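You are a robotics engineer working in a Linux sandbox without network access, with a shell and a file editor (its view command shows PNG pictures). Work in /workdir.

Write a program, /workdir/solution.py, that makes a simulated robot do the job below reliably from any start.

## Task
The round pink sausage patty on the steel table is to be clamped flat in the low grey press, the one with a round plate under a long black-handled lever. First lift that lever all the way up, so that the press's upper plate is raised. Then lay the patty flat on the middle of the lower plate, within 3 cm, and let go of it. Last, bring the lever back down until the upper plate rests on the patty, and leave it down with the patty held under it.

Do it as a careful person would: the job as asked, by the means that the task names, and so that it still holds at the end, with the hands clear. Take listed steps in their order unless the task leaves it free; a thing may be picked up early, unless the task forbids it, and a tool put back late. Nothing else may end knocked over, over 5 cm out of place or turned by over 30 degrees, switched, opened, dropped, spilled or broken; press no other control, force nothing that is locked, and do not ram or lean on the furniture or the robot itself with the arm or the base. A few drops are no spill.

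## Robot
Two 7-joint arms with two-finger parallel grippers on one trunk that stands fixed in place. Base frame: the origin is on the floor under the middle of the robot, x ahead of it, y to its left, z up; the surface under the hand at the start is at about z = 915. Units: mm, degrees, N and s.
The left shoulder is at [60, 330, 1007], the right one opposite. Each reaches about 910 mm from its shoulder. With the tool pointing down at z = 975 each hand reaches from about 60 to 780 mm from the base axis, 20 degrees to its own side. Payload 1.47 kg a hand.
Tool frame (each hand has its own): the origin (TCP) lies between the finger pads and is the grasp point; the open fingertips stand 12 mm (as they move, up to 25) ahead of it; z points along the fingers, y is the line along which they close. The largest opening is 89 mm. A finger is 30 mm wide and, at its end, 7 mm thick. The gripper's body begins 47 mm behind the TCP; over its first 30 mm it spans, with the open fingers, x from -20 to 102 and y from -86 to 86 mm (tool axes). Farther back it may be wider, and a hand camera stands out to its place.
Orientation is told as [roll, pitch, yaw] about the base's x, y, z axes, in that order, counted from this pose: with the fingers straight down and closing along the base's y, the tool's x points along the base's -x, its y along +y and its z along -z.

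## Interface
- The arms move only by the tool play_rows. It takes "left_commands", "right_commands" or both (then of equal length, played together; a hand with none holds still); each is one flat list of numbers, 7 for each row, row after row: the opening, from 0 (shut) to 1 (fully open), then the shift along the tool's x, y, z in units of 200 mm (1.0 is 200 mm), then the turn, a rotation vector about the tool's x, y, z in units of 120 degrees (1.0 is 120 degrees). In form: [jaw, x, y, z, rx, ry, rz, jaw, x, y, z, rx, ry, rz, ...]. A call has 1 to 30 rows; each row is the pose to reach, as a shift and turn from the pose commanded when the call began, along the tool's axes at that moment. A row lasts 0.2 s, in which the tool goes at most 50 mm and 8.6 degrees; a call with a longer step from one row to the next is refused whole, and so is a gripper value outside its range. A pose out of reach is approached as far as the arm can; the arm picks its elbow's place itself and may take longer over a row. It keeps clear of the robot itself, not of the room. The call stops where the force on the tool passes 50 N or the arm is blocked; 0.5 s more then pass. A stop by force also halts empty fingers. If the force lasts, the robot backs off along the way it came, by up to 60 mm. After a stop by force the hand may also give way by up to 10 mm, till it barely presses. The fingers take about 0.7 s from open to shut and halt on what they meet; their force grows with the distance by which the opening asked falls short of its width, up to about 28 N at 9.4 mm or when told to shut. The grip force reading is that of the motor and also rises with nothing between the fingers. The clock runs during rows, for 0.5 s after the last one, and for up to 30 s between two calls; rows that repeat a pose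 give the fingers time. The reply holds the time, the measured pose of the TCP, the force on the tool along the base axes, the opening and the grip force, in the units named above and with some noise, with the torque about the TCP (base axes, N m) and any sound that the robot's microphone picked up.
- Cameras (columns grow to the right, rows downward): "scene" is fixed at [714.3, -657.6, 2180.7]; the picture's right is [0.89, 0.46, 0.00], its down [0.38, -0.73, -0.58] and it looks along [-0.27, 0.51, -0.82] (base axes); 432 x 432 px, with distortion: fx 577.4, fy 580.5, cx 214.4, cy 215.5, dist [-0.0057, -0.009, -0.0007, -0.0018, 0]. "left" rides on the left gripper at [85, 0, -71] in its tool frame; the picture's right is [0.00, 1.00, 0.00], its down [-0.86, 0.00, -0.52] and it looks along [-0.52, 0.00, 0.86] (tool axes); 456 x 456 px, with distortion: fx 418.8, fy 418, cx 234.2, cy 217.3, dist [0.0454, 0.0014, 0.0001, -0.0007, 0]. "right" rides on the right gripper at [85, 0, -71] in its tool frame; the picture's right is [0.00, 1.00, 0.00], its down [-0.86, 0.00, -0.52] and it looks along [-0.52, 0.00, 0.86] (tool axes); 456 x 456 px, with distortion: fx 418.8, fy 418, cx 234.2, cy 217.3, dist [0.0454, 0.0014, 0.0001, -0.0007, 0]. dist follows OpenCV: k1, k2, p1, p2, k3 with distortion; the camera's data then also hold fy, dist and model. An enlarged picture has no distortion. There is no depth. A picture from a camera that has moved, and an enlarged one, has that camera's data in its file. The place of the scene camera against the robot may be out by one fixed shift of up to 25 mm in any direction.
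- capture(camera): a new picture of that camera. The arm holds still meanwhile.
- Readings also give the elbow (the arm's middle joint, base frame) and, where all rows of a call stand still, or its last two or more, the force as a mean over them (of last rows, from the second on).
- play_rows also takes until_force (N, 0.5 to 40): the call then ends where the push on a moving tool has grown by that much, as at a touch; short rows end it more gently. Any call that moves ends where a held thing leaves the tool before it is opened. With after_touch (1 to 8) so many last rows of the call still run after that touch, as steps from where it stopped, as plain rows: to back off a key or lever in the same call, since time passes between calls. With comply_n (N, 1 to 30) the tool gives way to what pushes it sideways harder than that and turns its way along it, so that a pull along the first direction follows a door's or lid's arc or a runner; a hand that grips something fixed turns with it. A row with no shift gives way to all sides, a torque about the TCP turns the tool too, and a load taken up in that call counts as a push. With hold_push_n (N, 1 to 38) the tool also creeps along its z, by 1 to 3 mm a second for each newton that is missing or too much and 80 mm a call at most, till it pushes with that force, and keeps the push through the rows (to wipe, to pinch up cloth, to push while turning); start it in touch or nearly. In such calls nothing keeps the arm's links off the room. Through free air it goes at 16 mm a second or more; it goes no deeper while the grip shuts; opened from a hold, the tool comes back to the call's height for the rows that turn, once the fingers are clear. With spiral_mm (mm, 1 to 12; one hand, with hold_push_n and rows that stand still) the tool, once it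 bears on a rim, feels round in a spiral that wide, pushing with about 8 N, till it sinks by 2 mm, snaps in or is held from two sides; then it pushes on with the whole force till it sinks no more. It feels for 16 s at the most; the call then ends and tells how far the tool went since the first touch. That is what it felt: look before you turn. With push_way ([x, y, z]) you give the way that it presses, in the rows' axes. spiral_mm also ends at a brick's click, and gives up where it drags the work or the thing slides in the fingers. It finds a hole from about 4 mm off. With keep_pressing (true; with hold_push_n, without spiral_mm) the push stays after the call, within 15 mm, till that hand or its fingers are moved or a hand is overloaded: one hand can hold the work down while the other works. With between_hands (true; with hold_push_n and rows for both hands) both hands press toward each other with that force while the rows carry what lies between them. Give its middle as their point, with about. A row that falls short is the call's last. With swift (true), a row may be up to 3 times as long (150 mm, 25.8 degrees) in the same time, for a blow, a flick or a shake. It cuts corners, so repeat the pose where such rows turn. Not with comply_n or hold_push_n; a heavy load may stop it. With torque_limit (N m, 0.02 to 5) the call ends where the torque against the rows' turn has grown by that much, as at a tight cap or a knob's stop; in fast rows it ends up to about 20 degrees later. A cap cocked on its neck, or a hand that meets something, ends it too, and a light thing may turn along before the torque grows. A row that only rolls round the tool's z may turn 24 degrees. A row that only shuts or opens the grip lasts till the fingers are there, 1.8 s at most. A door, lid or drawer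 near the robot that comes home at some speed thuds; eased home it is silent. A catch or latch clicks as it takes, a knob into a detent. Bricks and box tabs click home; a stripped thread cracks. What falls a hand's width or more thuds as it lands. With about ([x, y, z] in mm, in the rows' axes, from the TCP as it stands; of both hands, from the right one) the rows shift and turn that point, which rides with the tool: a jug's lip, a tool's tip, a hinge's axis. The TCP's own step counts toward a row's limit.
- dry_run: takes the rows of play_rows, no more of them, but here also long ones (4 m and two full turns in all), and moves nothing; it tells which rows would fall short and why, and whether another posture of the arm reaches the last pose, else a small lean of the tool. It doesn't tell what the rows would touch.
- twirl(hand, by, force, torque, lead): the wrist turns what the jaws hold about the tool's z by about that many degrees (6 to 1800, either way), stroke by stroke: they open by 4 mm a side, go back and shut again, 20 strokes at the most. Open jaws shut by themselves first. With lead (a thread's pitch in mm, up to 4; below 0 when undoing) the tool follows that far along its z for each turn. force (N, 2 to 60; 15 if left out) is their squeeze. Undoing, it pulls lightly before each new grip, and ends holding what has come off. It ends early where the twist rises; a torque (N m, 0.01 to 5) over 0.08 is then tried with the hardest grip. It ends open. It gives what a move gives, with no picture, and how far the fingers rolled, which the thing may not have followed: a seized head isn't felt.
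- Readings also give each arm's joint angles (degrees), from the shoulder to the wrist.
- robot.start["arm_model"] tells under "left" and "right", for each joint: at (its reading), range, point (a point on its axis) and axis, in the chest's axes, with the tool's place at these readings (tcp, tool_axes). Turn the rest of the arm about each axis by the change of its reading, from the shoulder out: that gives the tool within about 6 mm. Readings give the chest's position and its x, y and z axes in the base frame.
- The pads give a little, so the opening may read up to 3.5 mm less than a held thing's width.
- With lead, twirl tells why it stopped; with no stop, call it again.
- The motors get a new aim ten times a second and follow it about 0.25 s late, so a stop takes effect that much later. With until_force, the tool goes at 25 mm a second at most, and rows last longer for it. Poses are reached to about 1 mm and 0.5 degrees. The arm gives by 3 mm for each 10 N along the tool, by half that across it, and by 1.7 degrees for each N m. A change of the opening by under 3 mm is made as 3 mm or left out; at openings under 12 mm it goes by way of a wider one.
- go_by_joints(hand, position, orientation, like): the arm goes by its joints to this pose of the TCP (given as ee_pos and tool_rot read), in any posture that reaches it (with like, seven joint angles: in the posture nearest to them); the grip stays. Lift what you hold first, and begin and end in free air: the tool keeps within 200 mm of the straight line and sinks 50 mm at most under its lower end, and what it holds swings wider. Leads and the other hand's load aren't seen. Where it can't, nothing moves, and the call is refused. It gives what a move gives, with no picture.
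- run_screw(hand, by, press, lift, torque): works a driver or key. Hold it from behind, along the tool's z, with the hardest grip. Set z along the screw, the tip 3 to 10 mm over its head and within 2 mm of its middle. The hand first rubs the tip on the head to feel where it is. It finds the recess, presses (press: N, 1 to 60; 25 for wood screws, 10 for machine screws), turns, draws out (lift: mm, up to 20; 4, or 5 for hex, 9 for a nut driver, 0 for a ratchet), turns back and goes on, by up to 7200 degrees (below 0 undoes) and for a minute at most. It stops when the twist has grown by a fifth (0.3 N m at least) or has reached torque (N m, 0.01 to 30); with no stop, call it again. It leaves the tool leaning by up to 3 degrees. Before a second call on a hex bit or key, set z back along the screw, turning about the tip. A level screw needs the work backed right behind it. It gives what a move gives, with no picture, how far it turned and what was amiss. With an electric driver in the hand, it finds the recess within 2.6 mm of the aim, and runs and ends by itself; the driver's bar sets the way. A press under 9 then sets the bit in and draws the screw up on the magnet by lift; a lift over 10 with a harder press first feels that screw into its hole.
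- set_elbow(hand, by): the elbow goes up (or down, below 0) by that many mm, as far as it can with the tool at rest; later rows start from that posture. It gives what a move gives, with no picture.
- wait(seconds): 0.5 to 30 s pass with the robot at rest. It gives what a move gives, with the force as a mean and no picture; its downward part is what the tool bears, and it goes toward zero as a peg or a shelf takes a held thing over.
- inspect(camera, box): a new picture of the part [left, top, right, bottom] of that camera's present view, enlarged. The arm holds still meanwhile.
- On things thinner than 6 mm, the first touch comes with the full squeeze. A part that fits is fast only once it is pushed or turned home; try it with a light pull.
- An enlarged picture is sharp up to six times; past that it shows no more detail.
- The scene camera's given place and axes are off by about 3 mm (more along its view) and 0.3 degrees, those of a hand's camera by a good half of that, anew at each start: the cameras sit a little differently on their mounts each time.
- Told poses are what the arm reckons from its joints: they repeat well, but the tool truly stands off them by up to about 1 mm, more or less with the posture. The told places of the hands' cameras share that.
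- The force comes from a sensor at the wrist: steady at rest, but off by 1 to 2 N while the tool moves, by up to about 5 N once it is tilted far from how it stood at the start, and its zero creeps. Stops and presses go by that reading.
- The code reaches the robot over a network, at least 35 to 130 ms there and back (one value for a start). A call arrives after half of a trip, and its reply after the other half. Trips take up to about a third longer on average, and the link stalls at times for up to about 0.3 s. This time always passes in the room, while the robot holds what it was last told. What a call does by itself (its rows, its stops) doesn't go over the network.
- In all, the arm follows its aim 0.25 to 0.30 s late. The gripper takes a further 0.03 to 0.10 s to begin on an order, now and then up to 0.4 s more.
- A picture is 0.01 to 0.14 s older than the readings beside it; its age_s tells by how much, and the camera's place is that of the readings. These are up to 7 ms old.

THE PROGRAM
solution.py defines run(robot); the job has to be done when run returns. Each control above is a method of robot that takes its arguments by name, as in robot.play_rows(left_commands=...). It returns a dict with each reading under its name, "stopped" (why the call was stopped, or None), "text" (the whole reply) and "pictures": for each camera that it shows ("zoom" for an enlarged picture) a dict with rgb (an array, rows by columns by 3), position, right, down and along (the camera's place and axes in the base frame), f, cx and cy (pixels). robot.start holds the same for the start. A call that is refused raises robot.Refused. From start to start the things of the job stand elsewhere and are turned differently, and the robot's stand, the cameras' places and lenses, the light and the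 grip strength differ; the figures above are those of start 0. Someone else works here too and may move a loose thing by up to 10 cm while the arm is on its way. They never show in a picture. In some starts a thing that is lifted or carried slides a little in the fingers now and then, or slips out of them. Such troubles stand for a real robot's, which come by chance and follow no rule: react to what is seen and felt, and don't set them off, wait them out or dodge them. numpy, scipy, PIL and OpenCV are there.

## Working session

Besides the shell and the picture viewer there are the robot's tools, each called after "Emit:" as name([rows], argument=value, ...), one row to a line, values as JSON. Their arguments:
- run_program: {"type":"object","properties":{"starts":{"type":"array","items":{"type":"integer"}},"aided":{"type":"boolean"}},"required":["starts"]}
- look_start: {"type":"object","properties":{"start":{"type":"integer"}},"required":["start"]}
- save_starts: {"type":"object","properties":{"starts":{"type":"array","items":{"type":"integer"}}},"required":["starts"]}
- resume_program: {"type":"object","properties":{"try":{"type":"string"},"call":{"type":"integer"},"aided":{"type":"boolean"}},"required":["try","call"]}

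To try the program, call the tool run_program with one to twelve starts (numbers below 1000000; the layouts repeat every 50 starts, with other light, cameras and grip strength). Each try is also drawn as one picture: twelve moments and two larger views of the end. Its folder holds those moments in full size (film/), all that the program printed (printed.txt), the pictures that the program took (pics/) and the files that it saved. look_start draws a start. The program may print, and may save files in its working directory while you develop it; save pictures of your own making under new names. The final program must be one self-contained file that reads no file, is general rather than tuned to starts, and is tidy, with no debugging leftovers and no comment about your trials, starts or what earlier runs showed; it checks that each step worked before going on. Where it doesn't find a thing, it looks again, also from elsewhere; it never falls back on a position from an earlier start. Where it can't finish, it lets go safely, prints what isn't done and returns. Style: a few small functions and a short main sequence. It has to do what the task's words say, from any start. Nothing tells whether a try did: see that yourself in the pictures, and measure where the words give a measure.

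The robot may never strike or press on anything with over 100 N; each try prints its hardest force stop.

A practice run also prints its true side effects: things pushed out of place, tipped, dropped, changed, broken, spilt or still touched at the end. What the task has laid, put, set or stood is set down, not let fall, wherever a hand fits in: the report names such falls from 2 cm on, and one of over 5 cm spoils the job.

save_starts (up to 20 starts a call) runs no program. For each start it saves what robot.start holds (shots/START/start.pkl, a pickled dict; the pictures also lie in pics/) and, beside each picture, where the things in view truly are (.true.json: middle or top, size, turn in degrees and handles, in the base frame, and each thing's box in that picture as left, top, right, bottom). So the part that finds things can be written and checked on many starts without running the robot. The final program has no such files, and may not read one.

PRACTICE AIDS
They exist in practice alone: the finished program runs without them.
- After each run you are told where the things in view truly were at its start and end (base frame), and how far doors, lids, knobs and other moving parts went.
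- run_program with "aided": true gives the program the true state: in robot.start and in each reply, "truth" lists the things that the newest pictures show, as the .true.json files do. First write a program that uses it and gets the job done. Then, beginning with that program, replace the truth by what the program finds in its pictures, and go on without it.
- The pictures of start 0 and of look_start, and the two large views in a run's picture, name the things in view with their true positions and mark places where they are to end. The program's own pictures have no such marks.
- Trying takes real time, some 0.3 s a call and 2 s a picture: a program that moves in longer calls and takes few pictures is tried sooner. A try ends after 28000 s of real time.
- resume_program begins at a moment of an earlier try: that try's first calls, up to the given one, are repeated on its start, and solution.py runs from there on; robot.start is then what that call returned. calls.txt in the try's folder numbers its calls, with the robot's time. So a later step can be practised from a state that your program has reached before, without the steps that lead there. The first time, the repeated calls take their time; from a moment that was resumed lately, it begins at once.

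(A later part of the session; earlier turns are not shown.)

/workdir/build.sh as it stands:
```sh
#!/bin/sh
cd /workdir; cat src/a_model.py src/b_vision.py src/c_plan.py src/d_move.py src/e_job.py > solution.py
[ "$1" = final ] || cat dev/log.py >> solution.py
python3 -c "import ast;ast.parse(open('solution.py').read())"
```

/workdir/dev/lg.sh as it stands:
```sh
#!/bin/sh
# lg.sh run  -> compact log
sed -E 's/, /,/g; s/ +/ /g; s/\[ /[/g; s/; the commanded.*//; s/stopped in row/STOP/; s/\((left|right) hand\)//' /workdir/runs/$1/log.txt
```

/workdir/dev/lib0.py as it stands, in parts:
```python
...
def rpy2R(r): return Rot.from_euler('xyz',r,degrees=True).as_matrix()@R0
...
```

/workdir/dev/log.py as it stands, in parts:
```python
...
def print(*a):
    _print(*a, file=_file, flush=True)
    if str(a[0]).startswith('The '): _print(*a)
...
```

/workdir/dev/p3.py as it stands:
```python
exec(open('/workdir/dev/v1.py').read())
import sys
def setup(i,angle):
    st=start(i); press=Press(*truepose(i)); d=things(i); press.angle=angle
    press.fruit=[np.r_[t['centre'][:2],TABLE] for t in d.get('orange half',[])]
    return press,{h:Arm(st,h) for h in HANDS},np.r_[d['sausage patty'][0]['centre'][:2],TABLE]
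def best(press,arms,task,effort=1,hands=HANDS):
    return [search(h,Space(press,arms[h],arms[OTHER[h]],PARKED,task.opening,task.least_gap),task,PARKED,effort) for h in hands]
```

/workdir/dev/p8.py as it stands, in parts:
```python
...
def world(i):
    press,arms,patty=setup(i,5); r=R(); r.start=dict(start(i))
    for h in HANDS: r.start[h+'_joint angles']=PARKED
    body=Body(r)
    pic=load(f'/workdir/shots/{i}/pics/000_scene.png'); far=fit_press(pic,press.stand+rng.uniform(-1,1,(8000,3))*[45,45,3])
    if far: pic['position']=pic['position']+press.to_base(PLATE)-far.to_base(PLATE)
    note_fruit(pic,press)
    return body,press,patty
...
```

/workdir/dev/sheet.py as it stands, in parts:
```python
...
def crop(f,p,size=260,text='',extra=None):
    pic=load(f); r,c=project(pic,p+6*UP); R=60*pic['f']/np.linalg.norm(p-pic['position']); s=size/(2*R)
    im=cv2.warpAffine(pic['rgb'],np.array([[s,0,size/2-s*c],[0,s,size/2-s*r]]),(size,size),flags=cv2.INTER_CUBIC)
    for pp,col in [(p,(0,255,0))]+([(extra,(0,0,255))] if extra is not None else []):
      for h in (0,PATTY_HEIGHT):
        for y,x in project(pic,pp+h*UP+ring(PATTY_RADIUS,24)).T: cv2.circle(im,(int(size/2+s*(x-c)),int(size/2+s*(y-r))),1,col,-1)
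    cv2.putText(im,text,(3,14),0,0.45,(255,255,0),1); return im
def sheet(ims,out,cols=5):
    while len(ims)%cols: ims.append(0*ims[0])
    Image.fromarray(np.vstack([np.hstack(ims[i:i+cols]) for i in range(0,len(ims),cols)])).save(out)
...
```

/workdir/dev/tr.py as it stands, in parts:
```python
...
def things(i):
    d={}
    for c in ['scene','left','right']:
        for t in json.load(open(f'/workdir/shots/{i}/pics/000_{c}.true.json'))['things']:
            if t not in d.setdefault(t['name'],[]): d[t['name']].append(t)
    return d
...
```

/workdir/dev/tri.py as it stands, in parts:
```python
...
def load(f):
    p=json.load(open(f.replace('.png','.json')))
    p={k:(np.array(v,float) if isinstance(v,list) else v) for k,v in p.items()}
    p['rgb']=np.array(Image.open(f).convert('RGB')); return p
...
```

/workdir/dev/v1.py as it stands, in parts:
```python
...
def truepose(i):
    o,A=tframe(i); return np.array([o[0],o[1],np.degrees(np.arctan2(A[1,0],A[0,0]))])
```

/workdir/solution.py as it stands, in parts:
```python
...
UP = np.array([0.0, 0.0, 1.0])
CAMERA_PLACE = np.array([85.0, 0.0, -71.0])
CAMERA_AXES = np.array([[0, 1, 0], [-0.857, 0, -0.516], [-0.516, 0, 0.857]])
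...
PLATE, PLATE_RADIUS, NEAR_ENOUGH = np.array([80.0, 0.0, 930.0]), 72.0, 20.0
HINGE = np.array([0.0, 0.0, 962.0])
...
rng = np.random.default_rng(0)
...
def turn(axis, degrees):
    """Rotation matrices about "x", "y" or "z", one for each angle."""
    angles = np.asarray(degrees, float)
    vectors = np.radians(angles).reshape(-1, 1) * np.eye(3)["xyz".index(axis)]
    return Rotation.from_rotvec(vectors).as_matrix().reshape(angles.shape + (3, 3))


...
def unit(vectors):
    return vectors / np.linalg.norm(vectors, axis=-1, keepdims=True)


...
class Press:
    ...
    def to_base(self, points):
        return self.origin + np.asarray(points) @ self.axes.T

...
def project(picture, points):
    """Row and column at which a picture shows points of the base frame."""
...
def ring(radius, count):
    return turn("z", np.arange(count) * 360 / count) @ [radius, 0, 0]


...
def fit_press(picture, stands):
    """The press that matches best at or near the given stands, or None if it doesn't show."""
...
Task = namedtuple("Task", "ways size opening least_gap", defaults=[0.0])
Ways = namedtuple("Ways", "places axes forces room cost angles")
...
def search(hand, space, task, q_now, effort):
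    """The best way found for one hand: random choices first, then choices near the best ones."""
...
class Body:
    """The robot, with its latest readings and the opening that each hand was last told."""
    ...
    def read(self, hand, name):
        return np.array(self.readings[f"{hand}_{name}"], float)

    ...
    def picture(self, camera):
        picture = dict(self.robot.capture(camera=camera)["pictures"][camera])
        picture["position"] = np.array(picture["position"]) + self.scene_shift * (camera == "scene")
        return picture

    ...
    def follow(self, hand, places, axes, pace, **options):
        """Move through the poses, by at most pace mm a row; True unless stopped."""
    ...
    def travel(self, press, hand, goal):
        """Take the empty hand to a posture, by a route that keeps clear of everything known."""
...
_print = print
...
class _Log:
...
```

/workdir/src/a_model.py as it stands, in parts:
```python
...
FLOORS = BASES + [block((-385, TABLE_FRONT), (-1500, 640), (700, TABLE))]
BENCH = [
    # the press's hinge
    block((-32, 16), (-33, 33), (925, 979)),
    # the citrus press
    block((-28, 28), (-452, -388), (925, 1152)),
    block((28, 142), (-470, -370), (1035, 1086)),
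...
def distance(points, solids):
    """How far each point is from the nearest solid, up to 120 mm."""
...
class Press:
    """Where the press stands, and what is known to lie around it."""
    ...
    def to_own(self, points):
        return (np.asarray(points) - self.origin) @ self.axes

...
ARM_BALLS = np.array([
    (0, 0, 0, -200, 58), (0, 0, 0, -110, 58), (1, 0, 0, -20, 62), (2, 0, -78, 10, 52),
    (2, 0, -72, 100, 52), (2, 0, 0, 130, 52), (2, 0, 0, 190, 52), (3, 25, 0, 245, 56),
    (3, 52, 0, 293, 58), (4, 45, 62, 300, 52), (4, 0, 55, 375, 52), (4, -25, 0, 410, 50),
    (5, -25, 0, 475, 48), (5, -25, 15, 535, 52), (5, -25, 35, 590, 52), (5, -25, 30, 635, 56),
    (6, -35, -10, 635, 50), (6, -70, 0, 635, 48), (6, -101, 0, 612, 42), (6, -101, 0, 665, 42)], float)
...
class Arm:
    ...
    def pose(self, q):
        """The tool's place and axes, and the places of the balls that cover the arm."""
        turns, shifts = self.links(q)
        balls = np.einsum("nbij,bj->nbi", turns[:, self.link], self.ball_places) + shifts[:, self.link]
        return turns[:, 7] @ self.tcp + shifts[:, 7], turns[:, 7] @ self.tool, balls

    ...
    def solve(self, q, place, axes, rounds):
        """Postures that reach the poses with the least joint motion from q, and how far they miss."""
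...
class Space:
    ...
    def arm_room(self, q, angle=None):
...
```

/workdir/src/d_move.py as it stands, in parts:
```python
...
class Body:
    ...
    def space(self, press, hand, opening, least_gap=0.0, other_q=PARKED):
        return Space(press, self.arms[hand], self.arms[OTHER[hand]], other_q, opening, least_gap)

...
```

```bash
cd /workdir; dev/lg.sh 013_start41 | grep -v 'go_b.*\] *$' | grep -v search | awk '/^#(8[6-9]|9[0-7]|13[6-9]|14[0-4]) /' | cut -c1-190; ls runs/013_start41/pics | grep png | head -24 | tr '\n' ' '; cat > dev/cmpq.py <<'E'
"""cmpq.py run first last : actual joints vs min-norm prediction, and model room"""
from p8 import *
import re
def calls(run):
    out={}
    for l in open(f'/workdir/runs/{run}/log.txt'):
        m=re.match(r'#(\d+) (\S+) \S* ?(\S+) ([lr]) (\[.*?\]) (\[.*?\]) F (\[.*?\]) op (\S+) (\S+) q \[(.*?)\](.*)',l)
        if m: out[int(m[1])]=dict(kind=m[2],hand={'l':'left','r':'right'}[m[4]],p=np.array(eval(m[5])),R=rpy2R(eval(m[6])),F=np.array(eval(m[7])),op=float(m[8]),grip=float(m[9]),q=np.array(m[10].split(),float),stop=m[11].strip())
    return out
if __name__=='__main__':
  run=sys.argv[1]; body,press,patty=world(int(run.split('start')[1])%50); C=calls(run); q=None
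  for k in range(int(sys.argv[2]),int(sys.argv[3])+1):
    if k not in C: continue
    c=C[k]; arm=body.arms[c['hand']]; sp=body.space(press,c['hand'],56)
    if q is None: q=c['q'][None]
    q,miss=arm.solve(q,c['p'][None],c['R'][None],8)
    print(k,c['q'],q[0].round(),'gap real %.0f pred %.0f'%(40*sp.arm_room(c['q'][None],-5)[0],40*sp.arm_room(q,-5)[0]),'elbow z %.0f %.0f'%(arm.pose(c['q'][None])[2][0,8,2],arm.pose(q)[2][0,8,2]),c['stop'][30:70])
E
cd dev; python3 cmpq.py 013_start57 128 151;  python3 cmpq.py 013_start73 173 203; python3 cmpq.py 013_start73 24 38
```

```text
#86 play n5 164.6 l [680.2,203.7,972.5] [0.1,-21.0,69.2] F [0.3,-0.2,0.5] op 88.7 0.0 q [55 44 -57 75 16 73 -106] 
#87 capture {'camera': 'left'}
#88 play n4 166.1 l [682.5,208.6,955.2] [0.0,-21.0,69.3] F [0.9,-0.2,0.4] op 88.7 0.0 q [56 46 -58 77 18 70 -108] 
#89 play n9 168.6 l [684.3,212.9,943.7] [0.1,-21.0,69.2] F [0.2,-0.2,1.2] op 88.7 0.1 q [55 46 -58 78 18 69 -108] STOP 9 : the force on the tool changed by as much as was asked
#90 play n3 170.0 l [684.0,212.3,948.7] [0.5,-20.9,69.1] F [-2.7,-0.5,8.0] op 72.5 4.0 q [55 46 -58 77 18 70 -108] 
#91 play n3 171.4 l [683.7,212.4,949.1] [0.7,-21.0,69.1] F [-4.4,0.0,9.1] op 70.5 4.6 q [55 46 -58 77 18 70 -108] 
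#92 play n3 172.6 l [685.2,214.7,960.8] [-0.6,-21.0,69.0] F [0.3,-0.2,0.1] op 68.4 0.1 q [55 45 -58 77 18 70 -108] 
#93 play n24 178.0 l [514.4,-128.4,966.4] [-0.2,-21.4,-12.0] F [0.5,0.2,0.0] op 68.4 0.0 q [83 28 -42 95 8 46 -149] 
#94 play n3 179.4 l [514.6,-128.3,966.6] [-0.2,-21.5,-12.0] F [0.3,0.0,0.3] op 88.4 0.1 q [83 28 -42 95 8 46 -149] 
#95 play n6 183.4 l [484.9,-121.4,1046.7] [-0.2,-21.5,-12.0] F [0.7,0.0,0.2] op 88.4 0.1 q [87 19 -43 92 1 56 -145] 
#96 capture {'camera': 'left'}
#136 play n4 289.4 l [682.2,211.8,954.7] [-0.1,27.4,-110.8] F [0.3,-0.2,0.4] op 88.7 0.0 q [-116 -58 104 78 31 72 66] 
#137 play n9 291.8 l [683.8,218.1,944.7] [-0.3,27.4,-110.8] F [0.4,-0.3,1.3] op 88.7 0.3 q [-116 -59 105 79 32 71 66] STOP 9 : the force on the tool changed by as much as was asked
#138 play n3 293.1 l [684.0,218.2,944.6] [-0.4,27.4,-110.9] F [0.5,0.1,0.8] op 88.7 0.7 q [-116 -59 105 79 32 71 66] STOP 3 : the force on the tool changed by as much as was asked
#139 play n3 294.5 l [683.4,217.7,949.4] [-0.4,27.6,-110.8] F [-3.3,-0.6,8.1] op 73.7 4.1 q [-116 -59 104 78 31 72 66] 
#140 play n3 295.7 l [685.0,220.2,962.0] [0.4,27.3,-110.5] F [0.5,0.0,0.2] op 71.9 0.1 q [-116 -58 104 78 31 72 66] 
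#141 play n25 301.3 l [515.9,-128.3,965.7] [-0.2,27.6,167.8] F [0.7,0.5,0.4] op 71.6 0.0 q [-77 -39 113 99 29 42 19] 
#142 play n3 302.7 l [515.8,-128.5,965.8] [-0.2,27.6,167.8] F [0.4,0.0,0.6] op 88.7 0.1 q [-77 -39 113 99 29 42 19] 
#143 play n6 306.7 l [476.9,-120.1,1041.5] [-0.1,27.7,167.8] F [0.8,0.1,0.2] op 88.7 0.0 q [-64 -32 102 100 21 50 24] 
#144 capture {'camera': 'left'}
000_left.png 000_right.png 000_scene.png 001_scene.png 015_right.png 023_scene.png 076_scene.png 077_scene.png 087_left.png 090_left.png 096_left.png 106_left.png 108_left.png 119_left.png 127_scene.png 135_left.png 137_left.png 147_left.png 155_scene.png 162_left.png 164_left.png 174_left.png 180_scene.png 190_left.png 128 [-16. -35.  14. 119.  58.  69. -76.] [-16. -35.  14. 119.  58.  69. -76.] gap real 62 pred 62 elbow z 1276 1276 
129 [ -15.  -32.   12.  126.   79.   69. -101.] [  -8.  -32.    7.  126.   76.   65. -100.] gap real 62 pred 62 elbow z 1283 1284 
130 [ -11.  -29.    8.  134.   98.   67. -125.] [  -3.  -29.    2.  134.   97.   64. -126.] gap real 62 pred 62 elbow z 1288 1288 
131 [  -8.  -19.   18.  125.  106.   55. -129.] [   0.  -19.   11.  125.  105.   53. -129.] gap real 62 pred 62 elbow z 1300 1301 
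132 [  -8.  -20.   18.  125.  106.   55. -129.] [   0.  -19.   11.  124.  104.   53. -129.] gap real 62 pred 62 elbow z 1299 1301 
133 [  -8.  -20.   18.  124.  105.   55. -128.] [   0.  -19.   11.  124.  104.   52. -129.] gap real 62 pred 62 elbow z 1299 1301 
134 [  -8.  -14.   18.  120.  104.   56. -125.] [   0.  -14.   11.  120.  103.   54. -125.] gap real 62 pred 62 elbow z 1303 1304 
135 [  -8.   -6.   18.  112.  102.   55. -118.] [   0.   -6.   11.  112.  101.   54. -119.] gap real 62 pred 62 elbow z 1304 1304 
136 [  -7.    2.   18.  104.  100.   54. -112.] [  -0.    1.   11.  104.  100.   54. -112.] gap real 62 pred 62 elbow z 1298 1299 
137 [  -6.   10.   18.   96.   97.   53. -105.] [  -0.    9.   11.   96.   98.   54. -105.] gap real 45 pred 46 elbow z 1287 1288 
138 [ -6.  17.  18.  88.  96.  53. -98.] [ -0.  16.  11.  88.  98.  54. -98.] gap real 33 pred 36 elbow z 1273 1274 
139 [ -4.  24.  18.  81.  95.  50. -92.] [  1.  24.  11.  81.  97.  52. -92.] gap real 38 pred 35 elbow z 1255 1255 
140 [ -2.  32.  17.  74.  94.  48. -86.] [  2.  31.  11.  74.  97.  50. -86.] gap real 29 pred 28 elbow z 1229 1233 
141 [  0.  38.  16.  66.  92.  46. -79.] [  3.  38.  10.  67.  96.  48. -79.] gap real 30 pred 28 elbow z 1207 1207 
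142 [  2.  45.  15.  60.  91.  43. -72.] [  5.  44.   9.  60.  95.  45. -72.] gap real 34 pred 33 elbow z 1179 1181 
143 [  4.  51.  14.  54.  90.  40. -65.] [  7.  50.   8.  54.  95.  42. -65.] gap real 41 pred 41 elbow z 1152 1155 
144 [  6.  57.  13.  49.  89.  37. -58.] [  8.  56.   8.  49.  94.  39. -59.] gap real 45 pred 50 elbow z 1124 1127 
145 [  8.  61.  12.  45.  88.  33. -52.] [ 10.  61.   6.  45.  93.  35. -52.] gap real 37 pred 43 elbow z 1105 1104 
146 [  9.  64.  11.  43.  87.  30. -46.] [ 11.  64.   5.  43.  93.  32. -46.] gap real 32 pred 42 elbow z 1090 1091 
147 [ 10.  64.  10.  42.  86.  30. -44.] [ 12.  64.   4.  43.  92.  32. -45.] gap real 36 pred 42 elbow z 1090 1089 
148 [ 10.  64.  11.  43.  86.  30. -44.] [ 12.  64.   4.  43.  92.  32. -45.] gap real 37 pred 42 elbow z 1090 1090 the arm was blocked (forearm on somethin
149 [  9.  64.  12.  43.  87.  30. -47.] [ 11.  64.   5.  43.  93.  32. -47.] gap real 33 pred 40 elbow z 1090 1090 
150 [  9.  64.  12.  43.  87.  30. -47.] [ 11.  64.   5.  43.  93.  32. -47.] gap real 33 pred 40 elbow z 1090 1091 
151 [ -3.  44.  18.  74.  99.  34. -64.] [  1.  43.  11.  74. 102.  37. -64.] gap real 24 pred 23 elbow z 1184 1185 
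173 [ -56.  -24.   21.  143.  112.  112. -137.] [ -56.  -24.   21.  143.  112.  112. -137.] gap real 62 pred 62 elbow z 1294 1294 
174 [ -49.  -26.   29.  138.  122.  100. -134.] [ -50.  -27.   30.  138.  123.  100. -134.] gap real 62 pred 62 elbow z 1290 1289 
175 [ -49.  -26.   29.  138.  122.  100. -134.] [ -50.  -27.   30.  138.  123.  100. -134.] gap real 62 pred 62 elbow z 1290 1289 
176 [ -49.  -26.   29.  138.  123.   99. -134.] [ -50.  -27.   30.  138.  123.  100. -134.] gap real 62 pred 62 elbow z 1290 1289 
177 [ -49.  -22.   30.  133.  121.   96. -131.] [ -51.  -22.   32.  134.  122.   97. -131.] gap real 62 pred 62 elbow z 1295 1295 
178 [ -51.  -14.   35.  125.  120.   89. -125.] [ -52.  -15.   36.  125.  120.   89. -125.] gap real 62 pred 62 elbow z 1301 1301 
179 [ -50.   -5.   38.  116.  117.   81. -120.] [ -52.   -5.   41.  116.  117.   81. -120.] gap real 51 pred 54 elbow z 1302 1302 
180 [ -47.    4.   40.  108.  113.   73. -115.] [ -51.    4.   44.  108.  113.   72. -115.] gap real 42 pred 43 elbow z 1296 1296 
181 [ -43.   14.   40.   99.  109.   66. -109.] [ -47.   14.   46.   99.  108.   64. -110.] gap real 34 pred 40 elbow z 1281 1282 
182 [ -40.   22.   42.   91.  104.   58. -103.] [ -42.   22.   45.   91.  103.   57. -103.] gap real 39 pred 40 elbow z 1264 1264 
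183 [-35.  29.  40.  84. 100.  54. -96.] [-37.  30.  44.  84.  99.  52. -97.] gap real 38 pred 38 elbow z 1244 1241 the arm was blocked (hand on something o
184 [-30.  35.  38.  77.  97.  49. -90.] [-32.  36.  42.  77.  95.  47. -90.] gap real 45 pred 45 elbow z 1223 1220 
185 [-25.  41.  36.  70.  94.  45. -82.] [-27.  42.  39.  71.  91.  43. -82.] gap real 55 pred 50 elbow z 1200 1198 
186 [-22.  47.  33.  64.  90.  43. -75.] [-23.  47.  37.  65.  88.  41. -75.] gap real 45 pred 52 elbow z 1175 1174 
187 [-18.  52.  30.  59.  87.  41. -67.] [-20.  53.  34.  59.  85.  39. -67.] gap real 54 pred 56 elbow z 1152 1149 
188 [-16.  57.  28.  56.  85.  38. -60.] [-17.  57.  31.  56.  83.  36. -60.] gap real 59 pred 59 elbow z 1128 1129 
189 [-13.  61.  26.  51.  82.  36. -52.] [-14.  62.  28.  52.  80.  35. -51.] gap real 58 pred 54 elbow z 1108 1106 
190 [-13.  61.  25.  51.  82.  36. -51.] [-14.  62.  28.  52.  80.  35. -51.] gap real 58 pred 54 elbow z 1108 1106 
191 [-13.  62.  25.  51.  82.  36. -50.] [-14.  62.  28.  52.  80.  35. -50.] gap real 55 pred 54 elbow z 1103 1105 
192 [-12.  62.  25.  51.  81.  36. -49.] [-14.  62.  27.  51.  79.  35. -49.] gap real 59 pred 54 elbow z 1103 1103 
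193 [-12.  62.  24.  50.  81.  36. -49.] [-13.  62.  27.  51.  79.  35. -49.] gap real 59 pred 54 elbow z 1102 1101 
194 [-12.  62.  24.  50.  81.  36. -48.] [-13.  63.  27.  51.  79.  35. -48.] gap real 59 pred 54 elbow z 1102 1100 
195 [-12.  63.  24.  50.  81.  36. -48.] [-13.  63.  27.  51.  79.  35. -48.] gap real 53 pred 54 elbow z 1098 1099 
196 [-12.  63.  24.  50.  80.  36. -47.] [-13.  63.  26.  50.  78.  35. -47.] gap real 52 pred 54 elbow z 1098 1097 
197 [-12.  63.  24.  50.  80.  36. -47.] [-13.  63.  26.  50.  78.  35. -47.] gap real 52 pred 53 elbow z 1098 1097 
198 [-12.  63.  23.  49.  80.  36. -46.] [-13.  64.  26.  50.  77.  35. -45.] gap real 56 pred 51 elbow z 1097 1095 
199 [-11.  64.  23.  49.  79.  36. -44.] [-12.  64.  25.  50.  77.  35. -44.] gap real 46 pred 51 elbow z 1092 1095 
200 [-12.  64.  23.  49.  79.  36. -45.] [-12.  64.  26.  50.  77.  35. -45.] gap real 46 pred 49 elbow z 1092 1094 
201 [-11.  64.  23.  49.  79.  36. -44.] [-12.  64.  25.  50.  77.  35. -44.] gap real 46 pred 49 elbow z 1092 1094 
202 [-11.  64.  23.  49.  79.  37. -44.] [-12.  64.  25.  49.  77.  36. -44.] gap real 46 pred 49 elbow z 1092 1093 the arm was blocked (forearm on somethin
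203 [-12.  63.  24.  50.  81.  34. -47.] [-12.  64.  26.  50.  79.  34. -47.] gap real 53 pred 51 elbow z 1098 1096 
24 [-118.  -51.   85.  100.  120.   89.  -49.] [-118.  -51.   85.  100.  120.   89.  -49.] gap real 62 pred 62 elbow z 1195 1195 
25 [-135.  -61.  103.   98.  142.   82.  -48.] [-137.  -57.  106.   98.  139.   80.  -51.] gap real 33 pred 28 elbow z 1139 1153 
26 [-142.  -69.  108.   78.  147.   70.  -43.] [-143.  -66.  111.   77.  144.   69.  -45.] gap real 27 pred 30 elbow z 1097 1108 
27 [-142.  -69.  108.   78.  147.   70.  -43.] [-143.  -66.  111.   77.  144.   69.  -45.] gap real 27 pred 30 elbow z 1097 1108 
28 [-142.  -69.  108.   78.  147.   70.  -43.] [-143.  -66.  111.   77.  144.   69.  -45.] gap real 27 pred 30 elbow z 1097 1108 
29 [-143.  -68.  107.   78.  147.   73.  -45.] [-144.  -66.  111.   77.  144.   72.  -47.] gap real 45 pred 42 elbow z 1102 1109 
30 [-142.  -66.  106.   79.  148.   77.  -48.] [-144.  -63.  109.   79.  145.   75.  -50.] gap real 57 pred 62 elbow z 1113 1123 
31 [-142.  -63.  104.   81.  147.   81.  -53.] [-143.  -61.  107.   80.  144.   80.  -54.] gap real 47 pred 49 elbow z 1129 1137 
32 [-142.  -61.  102.   83.  147.   88.  -58.] [-143.  -58.  105.   82.  144.   86.  -59.] gap real 31 pred 35 elbow z 1139 1151 
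33 [-140.  -58.   99.   86.  145.   93.  -62.] [-141.  -55.  102.   85.  142.   91.  -64.] gap real 24 pred 26 elbow z 1155 1167 
34 [-136.  -56.   94.   90.  144.   97.  -67.] [-137.  -52.   98.   89.  140.   95.  -69.] gap real 25 pred 21 elbow z 1168 1183 the arm was blocked (hand on something o
35 [-133.  -54.   90.   94.  142.  102.  -73.] [-134.  -49.   94.   93.  138.  100.  -76.] gap real 26 pred 21 elbow z 1179 1195 
36 [-129.  -52.   84.   99.  140.  108.  -78.] [-129.  -47.   88.   98.  135.  104.  -81.] gap real 22 pred 22 elbow z 1191 1209 
37 [-122.  -51.   77.  106.  138.  111.  -84.] [-121.  -45.   80.  105.  132.  107.  -87.] gap real 24 pred 21 elbow z 1200 1220 the arm was blocked (hand on something o
38 [-124.  -52.   78.  104.  138.  112.  -84.] [-123.  -46.   81.  103.  131.  108.  -87.] gap real 24 pred 22 elbow z 1196 1218 
```

```bash
cd /workdir/dev; python3 - <<'E'
from cmpq import *
for run,k in (('013_start57',148),('013_start73',202),('013_start30',184)):
    body,press,patty=world(int(run.split('start')[1])%50); c=calls(run)[k]; arm=body.arms['left']
    b=press.to_own(arm.pose(c['q'][None])[2][0]); print(run)
    for j in range(7,20): print('  ',j,b[j].round(),ARM_BALLS[j,4],(distance(b[j],BENCH+FLOORS)-ARM_BALLS[j,4]).round())
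for i in ALL:
    d=things(i); p=Press(*truepose(i))
    if 'can of tomato soup' in d: print(i,[(p.to_own(t['centre']).round(),t['size']) for t in d['can of tomato soup']])
E
ls ../runs/013_start73/film ../runs/013_start57/film
```

```text
013_start57
   7 [-328.  206. 1092.] 56.0 64.0
   8 [-275.  194. 1090.] 58.0 62.0
   9 [-252.  253. 1084.] 52.0 37.0
   10 [-170.  231. 1106.] 52.0 67.0
   11 [-142.  172. 1130.] 50.0 70.0
   12 [ -82.  155. 1111.] 48.0 72.0
   13 [ -31.  139. 1080.] 52.0 68.0
   14 [  14.  125. 1046.] 52.0 61.0
   15 [  57.  114. 1038.] 56.0 52.0
   16 [  76.  122. 1073.] 50.0 70.0
   17 [  96.  147. 1056.] 48.0 72.0
   18 [ 101.  185. 1053.] 42.0 78.0
   19 [ 137.  148. 1043.] 42.0 78.0
013_start73
   7 [-289.  170. 1094.] 56.0 64.0
   8 [-234.  166. 1092.] 58.0 62.0
   9 [-221.  225. 1074.] 52.0 59.0
   10 [-135.  219. 1091.] 52.0 68.0
   11 [ -96.  169. 1120.] 50.0 70.0
   12 [ -36.  157. 1098.] 48.0 72.0
   13 [  14.  144. 1064.] 52.0 68.0
   14 [  58.  132. 1027.] 52.0 60.0
   15 [ 101.  125. 1017.] 56.0 46.0
   16 [ 122.  136. 1050.] 50.0 70.0
   17 [ 142.  159. 1029.] 48.0 66.0
   18 [ 147.  196. 1022.] 42.0 65.0
   19 [ 182.  158. 1013.] 42.0 56.0
013_start30
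   7 [-282.  158. 1127.] 56.0 64.0
   8 [-228.  156. 1132.] 58.0 62.0
   9 [-215.  217. 1138.] 52.0 68.0
   10 [-129.  205. 1150.] 52.0 68.0
   11 [ -90.  148. 1158.] 50.0 70.0
   12 [ -30.  146. 1132.] 48.0 72.0
   13 [  20.  141. 1095.] 52.0 68.0
   14 [  62.  136. 1056.] 52.0 68.0
   15 [ 106.  135. 1043.] 56.0 64.0
   16 [ 128.  149. 1075.] 50.0 70.0
   17 [ 148.  168. 1051.] 48.0 72.0
   18 [ 155.  205. 1041.] 42.0 78.0
   19 [ 188.  163. 1035.] 42.0 78.0
7 [(array([-267.,  305.,  971.]), [75.0, 75.0, 112.0]), (array([-269.,  401.,  971.]), [75.0, 75.0, 112.0]), (array([-267.,  305.,  971.]), [75.0, 75.0, 112.0]), (array([-269.,  401.,  971.]), [75.0, 75.0, 112.0]), (array([-267.,  305.,  971.]), [75.0, 75.0, 112.0])]
../runs/013_start57/film:
00_0s.png
01_11s.png
02_59s.png
03_77s.png
04_103s.png
05_122s.png
06_146s.png
07_200s.png
08_258s.png
09_306s.png
10_383s.png
11_396s.png

../runs/013_start73/film:
00_0s.png
01_18s.png
02_46s.png
03_70s.png
04_93s.png
05_114s.png
06_143s.png
07_188s.png
08_256s.png
09_328s.png
10_407s.png
11_433s.png
```

View /workdir/runs/013_start57/film.png

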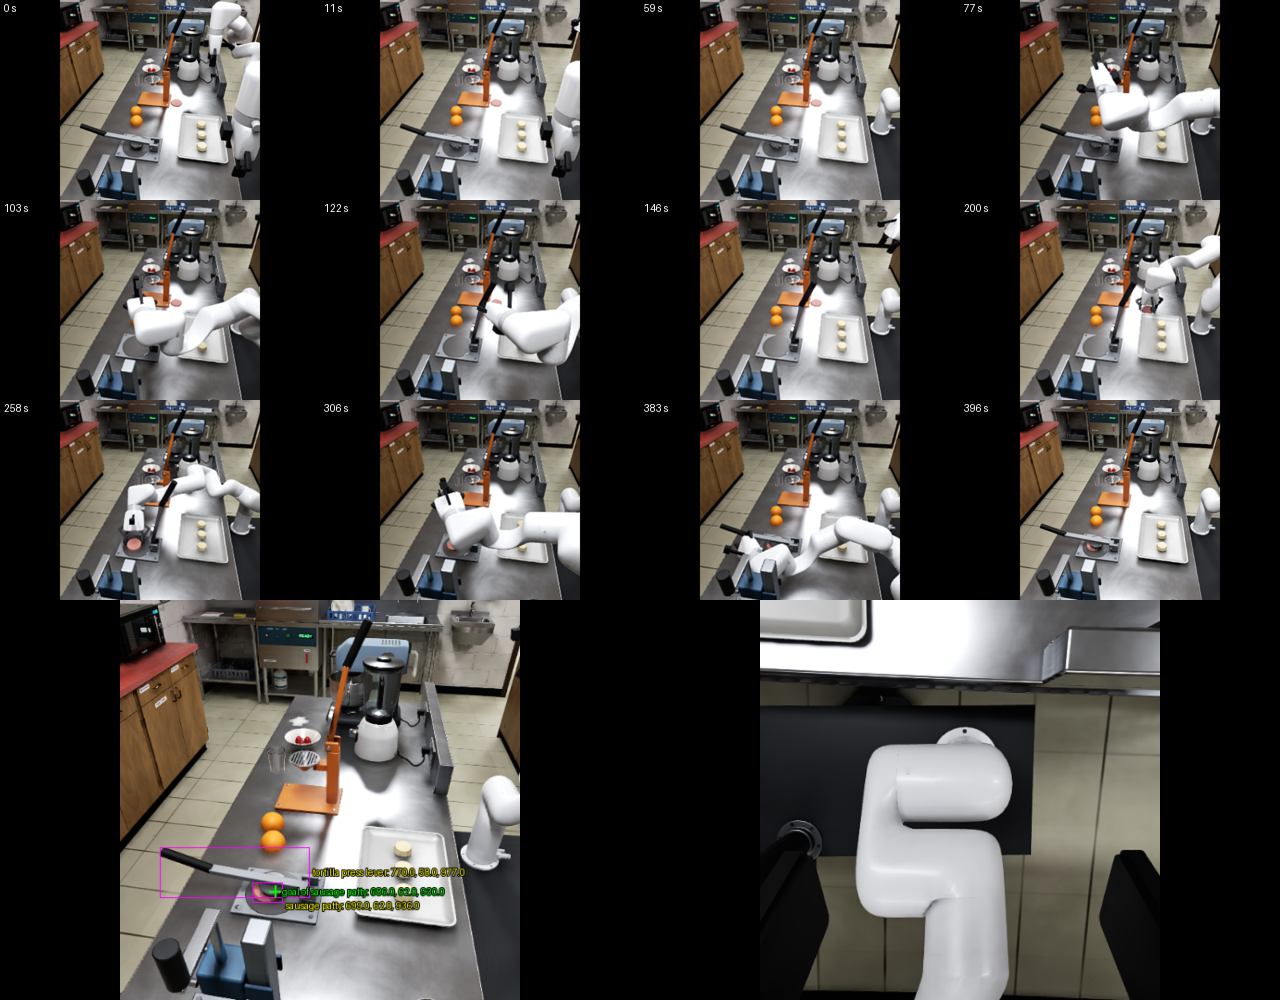

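```bash
cd /workdir; grep -n -i -E 'block|forearm' runs/013_start73/calls.txt | cut -c1-400; grep -E ' 41[3-6]\.' runs/013_start73/calls.txt | cut -c1-200;  grep -E ' 31[7-9]\.' runs/013_start57/calls.txt | cut -c1-200; dev/lg.sh 013_start73 | awk '/^#(18[89]|19[0-9]|20[0-5]) /' | cut -c1-150
```

```text
200 413.5 s play_rows
201 414.4 s play_rows
202 415.8 s play_rows
203 416.6 s play_rows
145 317.2 s play_rows
146 318.0 s play_rows
147 319.2 s play_rows
#188 play n4 402.9 l [899.8,236.9,1054.4] [87.4,34.3,-135.2] F [-5.3,-19.9,16.1] op 34.0 10.4 q [-16 57 28 56 85 38 -60] 
#189 play n4 404.3 l [910.7,241.2,1009.0] [83.2,27.9,-135.9] F [-6.3,-19.0,16.1] op 34.0 10.6 q [-13 61 26 51 82 36 -52] 
#190 play n1 405.1 l [911.1,241.5,1007.6] [82.9,27.7,-135.8] F [-5.0,-19.2,16.6] op 34.0 10.4 q [-13 61 25 51 82 36 -51] 
#191 play n1 405.9 l [911.2,241.3,1004.5] [82.7,27.0,-135.8] F [-5.1,-19.2,16.7] op 34.0 10.2 q [-13 62 25 51 82 36 -50] 
#192 play n1 406.7 l [911.6,241.7,1001.0] [82.0,26.9,-136.3] F [-6.8,-19.4,16.4] op 34.0 10.7 q [-12 62 25 51 81 36 -49] 
#193 play n1 407.5 l [912.2,241.9,998.3] [81.9,26.7,-136.3] F [-7.3,-18.2,16.1] op 34.0 11.4 q [-12 62 24 50 81 36 -49] 
#194 play n1 408.4 l [912.4,242.0,995.2] [81.6,26.1,-136.4] F [-8.1,-18.3,16.1] op 34.0 11.0 q [-12 62 24 50 81 36 -48] 
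#195 play n1 409.2 l [912.5,241.8,992.6] [81.3,25.5,-136.4] F [-6.1,-19.2,16.4] op 34.0 10.8 q [-12 63 24 50 81 36 -48] 
#196 play n1 410.0 l [912.9,242.3,989.2] [80.8,25.2,-136.7] F [-5.9,-19.2,16.4] op 34.0 10.9 q [-12 63 24 50 80 36 -47] 
#197 play n1 411.1 l [913.1,242.1,987.8] [80.6,25.0,-136.6] F [-3.9,-19.0,17.1] op 34.0 10.8 q [-12 63 24 50 80 36 -47] 
#198 play n1 411.9 l [913.3,242.2,985.3] [80.2,24.5,-137.0] F [-4.1,-19.0,17.1] op 34.0 11.0 q [-12 63 23 49 80 36 -46] 
#199 play n1 412.7 l [913.4,242.3,983.5] [79.7,24.0,-137.1] F [-8.3,-19.5,17.8] op 34.4 12.0 q [-11 64 23 49 79 36 -44] 
#200 play n1 413.5 l [913.4,242.2,982.4] [79.9,24.1,-137.1] F [-8.1,-19.1,19.2] op 34.8 12.3 q [-12 64 23 49 79 36 -45] 
#201 play n1 414.4 l [913.4,242.1,981.7] [79.7,23.7,-137.1] F [-6.8,-19.2,21.0] op 34.8 13.5 q [-11 64 23 49 79 36 -44] 
#202 play n1 415.8 l [913.8,241.7,983.6] [80.1,23.8,-137.2] F [-2.7,-0.5,4.5] op 30.8 2.1 q [-11 64 23 49 79 37 -44] STOP 1 : the arm was blocked (for
#203 play n1 416.6 l [914.7,240.6,984.0] [80.5,24.7,-135.8] F [-0.6,0.5,2.8] op 30.4 1.0 q [-12 63 24 50 81 34 -47] 
#204 play n3 418.0 l [914.7,240.6,984.2] [80.5,24.7,-135.8] F [-0.2,0.9,1.2] op 55.6 0.1 q [-12 63 24 50 81 34 -47] 
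#205 play n6 422.0 l [851.9,296.5,997.1] [80.5,24.7,-135.8] F [-0.2,0.5,1.0] op 55.6 0.1 q [-25 48 29 76 89 38 -59] 
```

```bash
cd /workdir; cat > dev/e5.py <<'E'

def run(robot):
    r = _Log(robot); body = Body(r); body.jaw['left'] = 30
    press = Press(588, 214, 3.7); press.angle = 0.5
    hand = 'left'
    hinge, step = press.to_base(HINGE), press.axes @ turn("y", 0.5) @ press.axes.T
    body.picture('scene')
    target = press.to_base([-60, 150, 1030])
    for cam in ([480, -330, 1130], [750, -130, 1350]):
        z = unit(target - cam); x = unit(np.cross(z, UP)); C = np.c_[x, np.cross(z, x), z]
        best = None
        sp = body.space(press, 'right', 89, 30, body.read('left', 'joint angles'))
        def ways(ch):
            axes = C @ turn('z', 360 * ch[:, 0]) @ Rotation.from_matrix(CAMERA_AXES).as_matrix()
            pl = cam + 120 * (ch[:, 1:] - .5) - axes @ CAMERA_PLACE
            return Ways(pl[:, None], axes[:, None], 0 * pl[:, None], np.ones(len(pl)), 0 * pl[:, 0], [0])
        p = search('right', sp, Task(ways, 4, 89), body.read('right', 'joint angles'), 1)
        if p.room > 0.5:
            body.travel(press, 'right', p.q); body.picture('right')
    for _ in range(2):
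        place, axes = body.pose(hand)
        body.follow(hand, hinge + step @ (place - hinge), step @ axes, 10)
        _print(body.readings['text'][:900])
E
./build.sh; cat dev/e5.py >> solution.py
```

```text
(no output)
```

Emit:
resume_program(try="013_start73", call=201)

```text
start 73: the program crashed; ended at 422 s after 6 calls; force stops 0; side effects: dough press lever is still touched; picture: runs/014_start73/film.png
truly, at the start (base frame, mm): tortilla press lever middle [750.0, 225.0, 978.0], turned to 95.0 degrees (shut 0.0, open 102.0); sausage patty middle [507.0, -190.0, 921.0], turned 40.0 degrees; tortilla press plate top [667.0, 219.0, 930.0], turned 94.0 degrees; citrus press lever middle [584.0, -207.0, 1294.0], turned to -0.0 degrees (shut 0.0, open 110.0); blender plug middle [298.0, -506.0, 990.0], turned 94.0 degrees; blender jug middle [496.0, -548.0, 1168.0], turned 94.0 degrees; blender lid middle [497.0, -573.0, 1277.0], turned 94.0 degrees; blender cord middle [354.0, -532.0, 928.0]; blender middle [497.0, -573.0, 990.0], turned 94.0 degrees; dough ball middle [360.0, -1.0, 939.0], turned 94.0 degrees
truly, at the end (base frame, mm): tortilla press lever middle [751.0, 225.0, 963.0], turned to 100.3 degrees (shut 0.0, open 102.0); sausage patty middle [667.0, 216.0, 936.0], turned 103.0 degrees; tortilla press plate top [667.0, 219.0, 930.0], turned 94.0 degrees; citrus press lever middle [584.0, -207.0, 1294.0], turned to -0.0 degrees (shut 0.0, open 110.0); dough ball middle [360.0, -1.0, 939.0], turned 94.0 degrees; orange half middle [659.0, 31.0, 933.0], turned 94.0 degrees; dough ball middle [355.0, 79.0, 939.0], turned 94.0 degrees; small cookie sheet middle [355.0, 79.0, 927.0], turned 94.0 degrees; orange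 half middle [688.0, -53.0, 933.0], turned 94.0 degrees; blender plug middle [298.0, -506.0, 990.0], turned 94.0 degrees; dough ball middle [350.0, 159.0, 939.0], turned 94.0 degrees; blender jug middle [496.0, -548.0, 1168.0], turned 94.0 degrees; blender lid middle [497.0, -573.0, 1277.0], turned 94.0 degrees; blender cord middle [354.0, -532.0, 928.0]
truly, parts that move: tortilla press lever turns from 0 (shut) to 102 (open) degrees: 95 at the start, -0 to 100.3 on the way, 100.3 at the end; citrus press lever turns from 0 (shut) to 110 (open) degrees: -0 at the start, -0 to -0 on the way, -0 at the end; can opener head slides from 0 (shut) to 85 (open) mm: 0 at the start, 0 to 0 on the way, 0 at the end; can opener crank turns from 0 (shut) to 360 (open) degrees: 0 at the start, 0 to 0 on the way, 0 at the end; rolling pin drawer slides from 0 (shut) to 338 (open) mm: 0 at the start, 0 to 0 on the way, 0 at the end; scoop drawer slides from 0 (shut) to 338 (open) mm: 0 at the start, 0 to 0 on the way, 0 at the end
Traceback (most recent call last):
  File "solution.py", line 1107, in run
    body.travel(press, 'right', p.q); body.picture('right')
    ~~~~~~~~~~~^^^^^^^^^^^^^^^^^^^^^
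  File "solution.py", line 766, in travel
    raise Trouble(f"the {hand} arm found no free way")
<run_path>.Trouble: the right arm found no free way
```

```bash
cd /workdir; dev/lg.sh 014_start73 | cut -c1-200; ls runs/014_start73/pics; python3 - <<'E'
from PIL import Image
import glob
fs=sorted(glob.glob('runs/014_start73/pics/*.png')); fs=[f for f in fs if '000_' not in f]
im=Image.new('RGB',(800*len(fs),800))
for k,f in enumerate(fs): im.paste(Image.open(f).resize((800,800),Image.BICUBIC),(800*k,0))
im.save('pics/x.png')
E
```

```text
#1 capture {'camera': 'scene'}
>> search Plan right score 0.94 room 1.00 choice [28. 7. 99. 100.] q [1. -55. 1. 155. 84. 53. 1.] [0.1s]
#2 go_b dq1 417.8 r [205.2,-280.4,1302.4] [-14.3,33.2,-177.6] F [-0.3,-0.1,-0.2] op 88.8 0.0 q [-1 -66 -2 114 15 100 -2] 
#3 go_b dq1 419.0 r [278.7,-212.8,1225.9] [0.0,39.0,-159.7] F [-0.3,0.1,0.1] op 88.8 0.1 q [-13 -72 12 133 28 82 -21] 
#4 go_b dq2 420.4 r [337.4,-160.1,1218.2] [-52.2,32.1,165.9] F [-0.1,0.6,-0.3] op 88.8 0.1 q [-5 -64 6 144 55 66 -10] 
#5 go_b dq1 421.7 r [398.5,-164.9,1181.1] [-78.2,-3.9,144.6] F [-0.5,0.6,0.0] op 88.8 0.0 q [2 -55 1 155 84 52 1] 
#6 capture {'camera': 'right'}
>> search Plan right score 0.60 room 0.66 choice [14. 22. 65. 85.] q [27. 39. -52. 51. 114. 104. -38.] [0.1s]
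238_scene.json
238_scene.png
243_right.json
243_right.png
```

View /workdir/pics/x.png

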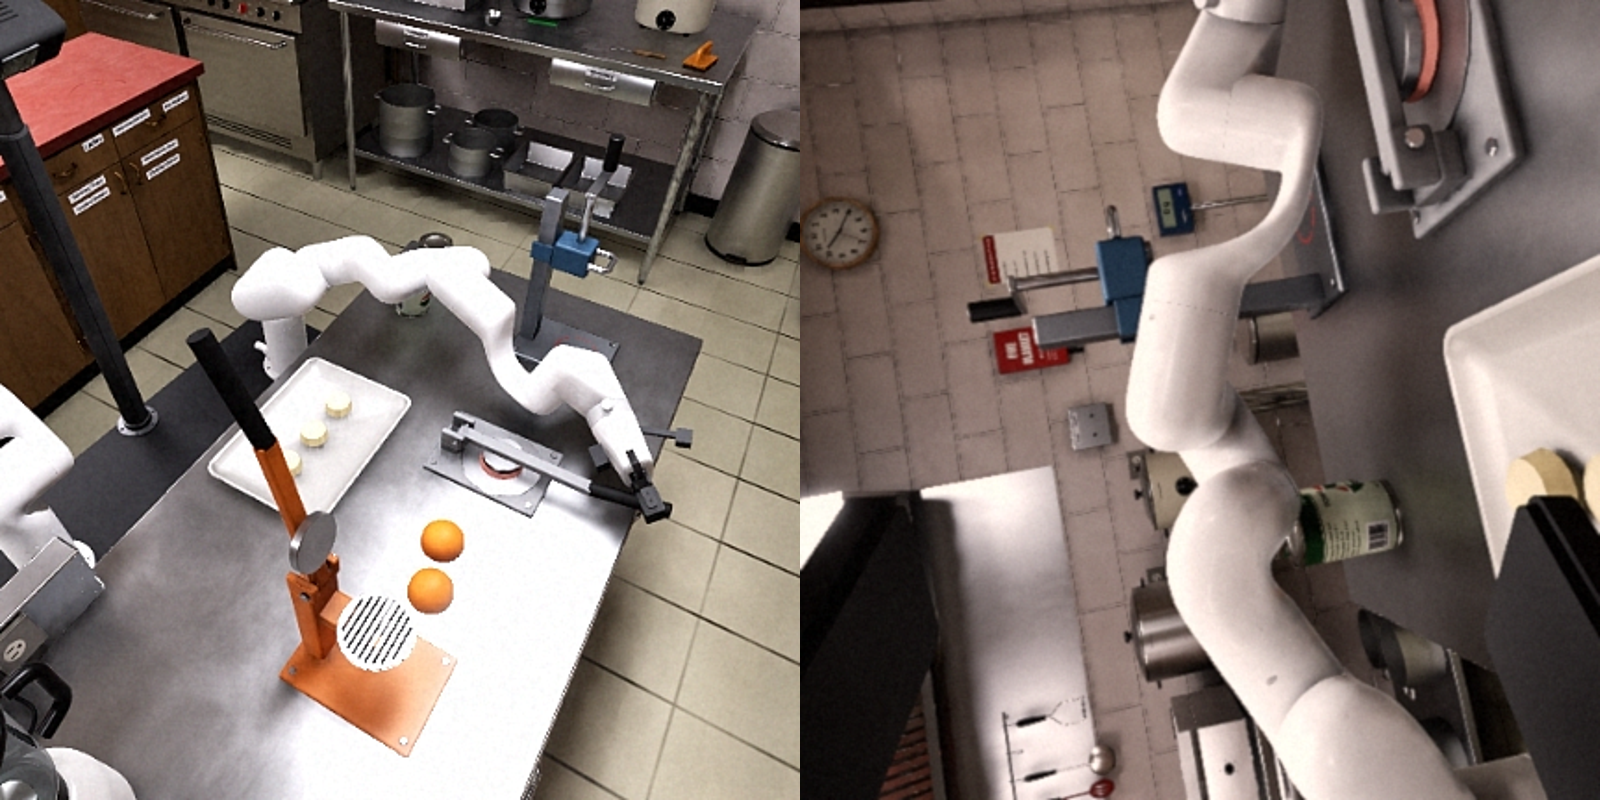

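```bash
cd /workdir; cat > dev/e5.py <<'E'

def run(robot):
    r = _Log(robot); body = Body(r); body.jaw['left'] = 30
    press = Press(606, 65, -2.4); hand = 'left'
    hinge, step = press.to_base(HINGE), press.axes @ turn("y", 0.5) @ press.axes.T
    for _ in range(2):
        place, axes = body.pose(hand)
        body.follow(hand, hinge + step @ (place - hinge), step @ axes, 10)
        _print(body.readings['text'][:700])
        if body.readings['stopped']: break
E
./build.sh; cat dev/e5.py >> solution.py; cd dev; python3 - <<'E'
from sheet import *
ims=[]
for i in ALL:
    p=Press(*truepose(i)); f=f'/workdir/shots/{i}/pics/000_scene.png'; pic=load(f)
    c=p.to_base([-267,350,970]); r,cc=project(pic,c)
    if not(5<r<427 and 5<cc<427): continue
    far=fit_press(pic,p.stand+rng.uniform(-1,1,(8000,3))*[45,45,3])
    if far: pic['position']=pic['position']+p.to_base(PLATE)-far.to_base(PLATE)
    s=2.2; im=cv2.warpAffine(pic['rgb'],np.array([[s,0,130-s*cc],[0,s,130-s*r]]),(260,260),flags=cv2.INTER_CUBIC)
    for v in (305,401):
      for y,x in project(pic,p.to_base([-268,v,1027])+ring(37.5,16)).T: cv2.circle(im,(int(130+s*(x-cc)),int(130+s*(y-r))),1,(255,0,0),-1)
    cv2.putText(im,str(i),(3,14),0,0.5,(255,255,0),1); ims.append(im)
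print(len(ims)); sheet(ims[:20],'/workdir/pics/x.png')
E
```

```text
4
```

Emit:
resume_program(try="013_start57", call=146)

```text
start 57: the program ran to its end; ended at 321 s after 2 calls; force stops 0; side effects: dough press lever is still touched; picture: runs/015_start57/film.png
truly, at the start (base frame, mm): tortilla press lever middle [770.0, 58.0, 978.0], turned to 95.0 degrees (shut 0.0, open 102.0); sausage patty middle [507.0, -333.0, 921.0], turned 130.0 degrees; tortilla press plate top [686.0, 62.0, 930.0], turned 88.0 degrees; citrus press lever middle [558.0, -353.0, 1294.0], turned to -0.0 degrees (shut 0.0, open 110.0); can of tomato soup middle [352.0, 380.0, 971.0], turned 86.0 degrees; can of tomato soup middle [354.0, 477.0, 971.0], turned 88.0 degrees; can opener head middle [667.0, 403.0, 1147.0], slid to 0.0 (shut 0.0, open 85.0); dough ball middle [358.0, -124.0, 939.0], turned 88.0 degrees; can opener crank middle [673.0, 457.0, 1274.0], turned to 0.0 degrees (shut 0.0, open 360.0); blender plug middle [241.0, -620.0, 990.0], turned 88.0 degrees; blender jug middle [434.0, -683.0, 1168.0], turned 88.0 degrees; blender lid middle [432.0, -708.0, 1277.0], turned 88.0 degrees; dough ball middle [361.0, -44.0, 939.0], turned 88.0 degrees; dough ball middle [365.0, 36.0, 939.0], turned 88.0 degrees; small cookie sheet middle [361.0, -44.0, 927.0], turned 88.0 degrees; blender cord middle [294.0, -651.0, 928.0]
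truly, at the end (base frame, mm): tortilla press lever middle [771.0, 58.0, 970.0], turned to 97.8 degrees (shut 0.0, open 102.0); orange half middle [730.0, -127.0, 933.0], turned 88.0 degrees; orange half middle [750.0, -214.0, 933.0], turned 88.0 degrees; can opener head middle [667.0, 403.0, 1147.0], slid to 0.0 (shut 0.0, open 85.0)
truly, parts that move: tortilla press lever turns from 0 (shut) to 102 (open) degrees: 95 at the start, 34.7 to 97.8 on the way, 97.8 at the end; citrus press lever turns from 0 (shut) to 110 (open) degrees: -0 at the start, -0 to -0 on the way, -0 at the end; can opener head slides from 0 (shut) to 85 (open) mm: 0 at the start, 0 to 0 on the way, 0 at the end; can opener crank turns from 0 (shut) to 360 (open) degrees: 0 at the start, 0 to 0 on the way, 0 at the end; blender speed dial turns from 0 (shut) to 120 (open) degrees: 0 at the start, 0 to 0 on the way, 0 at the end
time_s: 320.4
left_ee_pos: [897.0, 70.1, 992.0]
left_tool_rot: [77.2, 29.5, -143.1]
left_force: [-8.6, -3.0, 12.1]
left_ft_torque: [-0.35, -0.3, -0.17]
left_opening: 32.9
left_grip_force: 7.2
left_joint angles: [8.4, 64.0, 11.0, 44.1, 87.6, 30.1, -45.7]
left_elbow: [341.0, 278.0, 1088.9]
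right_ee_pos: [80.4, -330.1, 1355.6]
right_tool_rot: [0.0, 20.0, -179.7]
right_force: [-0.2, 0.0, 0.1]
right_ft_torque: [0.01, -0.01, 0.03]
right_opening: 88.7
right_grip_force: 0.1
right_joint angles: [-0.1, -54.9, 0.0, 79.9, 0.1, 135.0, -0.3]
right_elbow: [-149.0, -329.9, 1219.1]
left joints allow a turn about the tool's z of: [130.0, -220.0]
chest position: [-0.5, -0.1, 1006.9]
chest axes: [[1.0, 0.0, 0.0
time_s: 321.2
left_ee_pos: [897.1, 70.1, 990.4]
left_tool_rot: [76.9, 29.4, -143.2]
left_force: [-8.6, -2.7, 12.4]
left_ft_torque: [-0.31, -0.25, -0.18]
left_opening: 32.9
left_grip_force: 7.6
left_joint angles: [8.5, 64.1, 10.8, 44.0, 87.3, 29.9, -45.2]
left_elbow: [342.0, 277.9, 1088.1]
right_ee_pos: [80.3, -330.1, 1355.6]
right_tool_rot: [0.0, 20.0, -179.7]
right_force: [-0.2, -0.2, 0.1]
right_ft_torque: [0.04, -0.02, 0.03]
right_opening: 88.7
right_grip_force: 0.1
right_joint angles: [-0.1, -54.9, 0.0, 79.9, 0.1, 135.0, -0.3]
right_elbow: [-149.0, -329.9, 1219.1]
left joints allow a turn about the tool's z of: [130.0, -220.0]
chest position: [-0.6, -0.1, 1007.1]
chest axes: [[1.0, 0.0, 0
```

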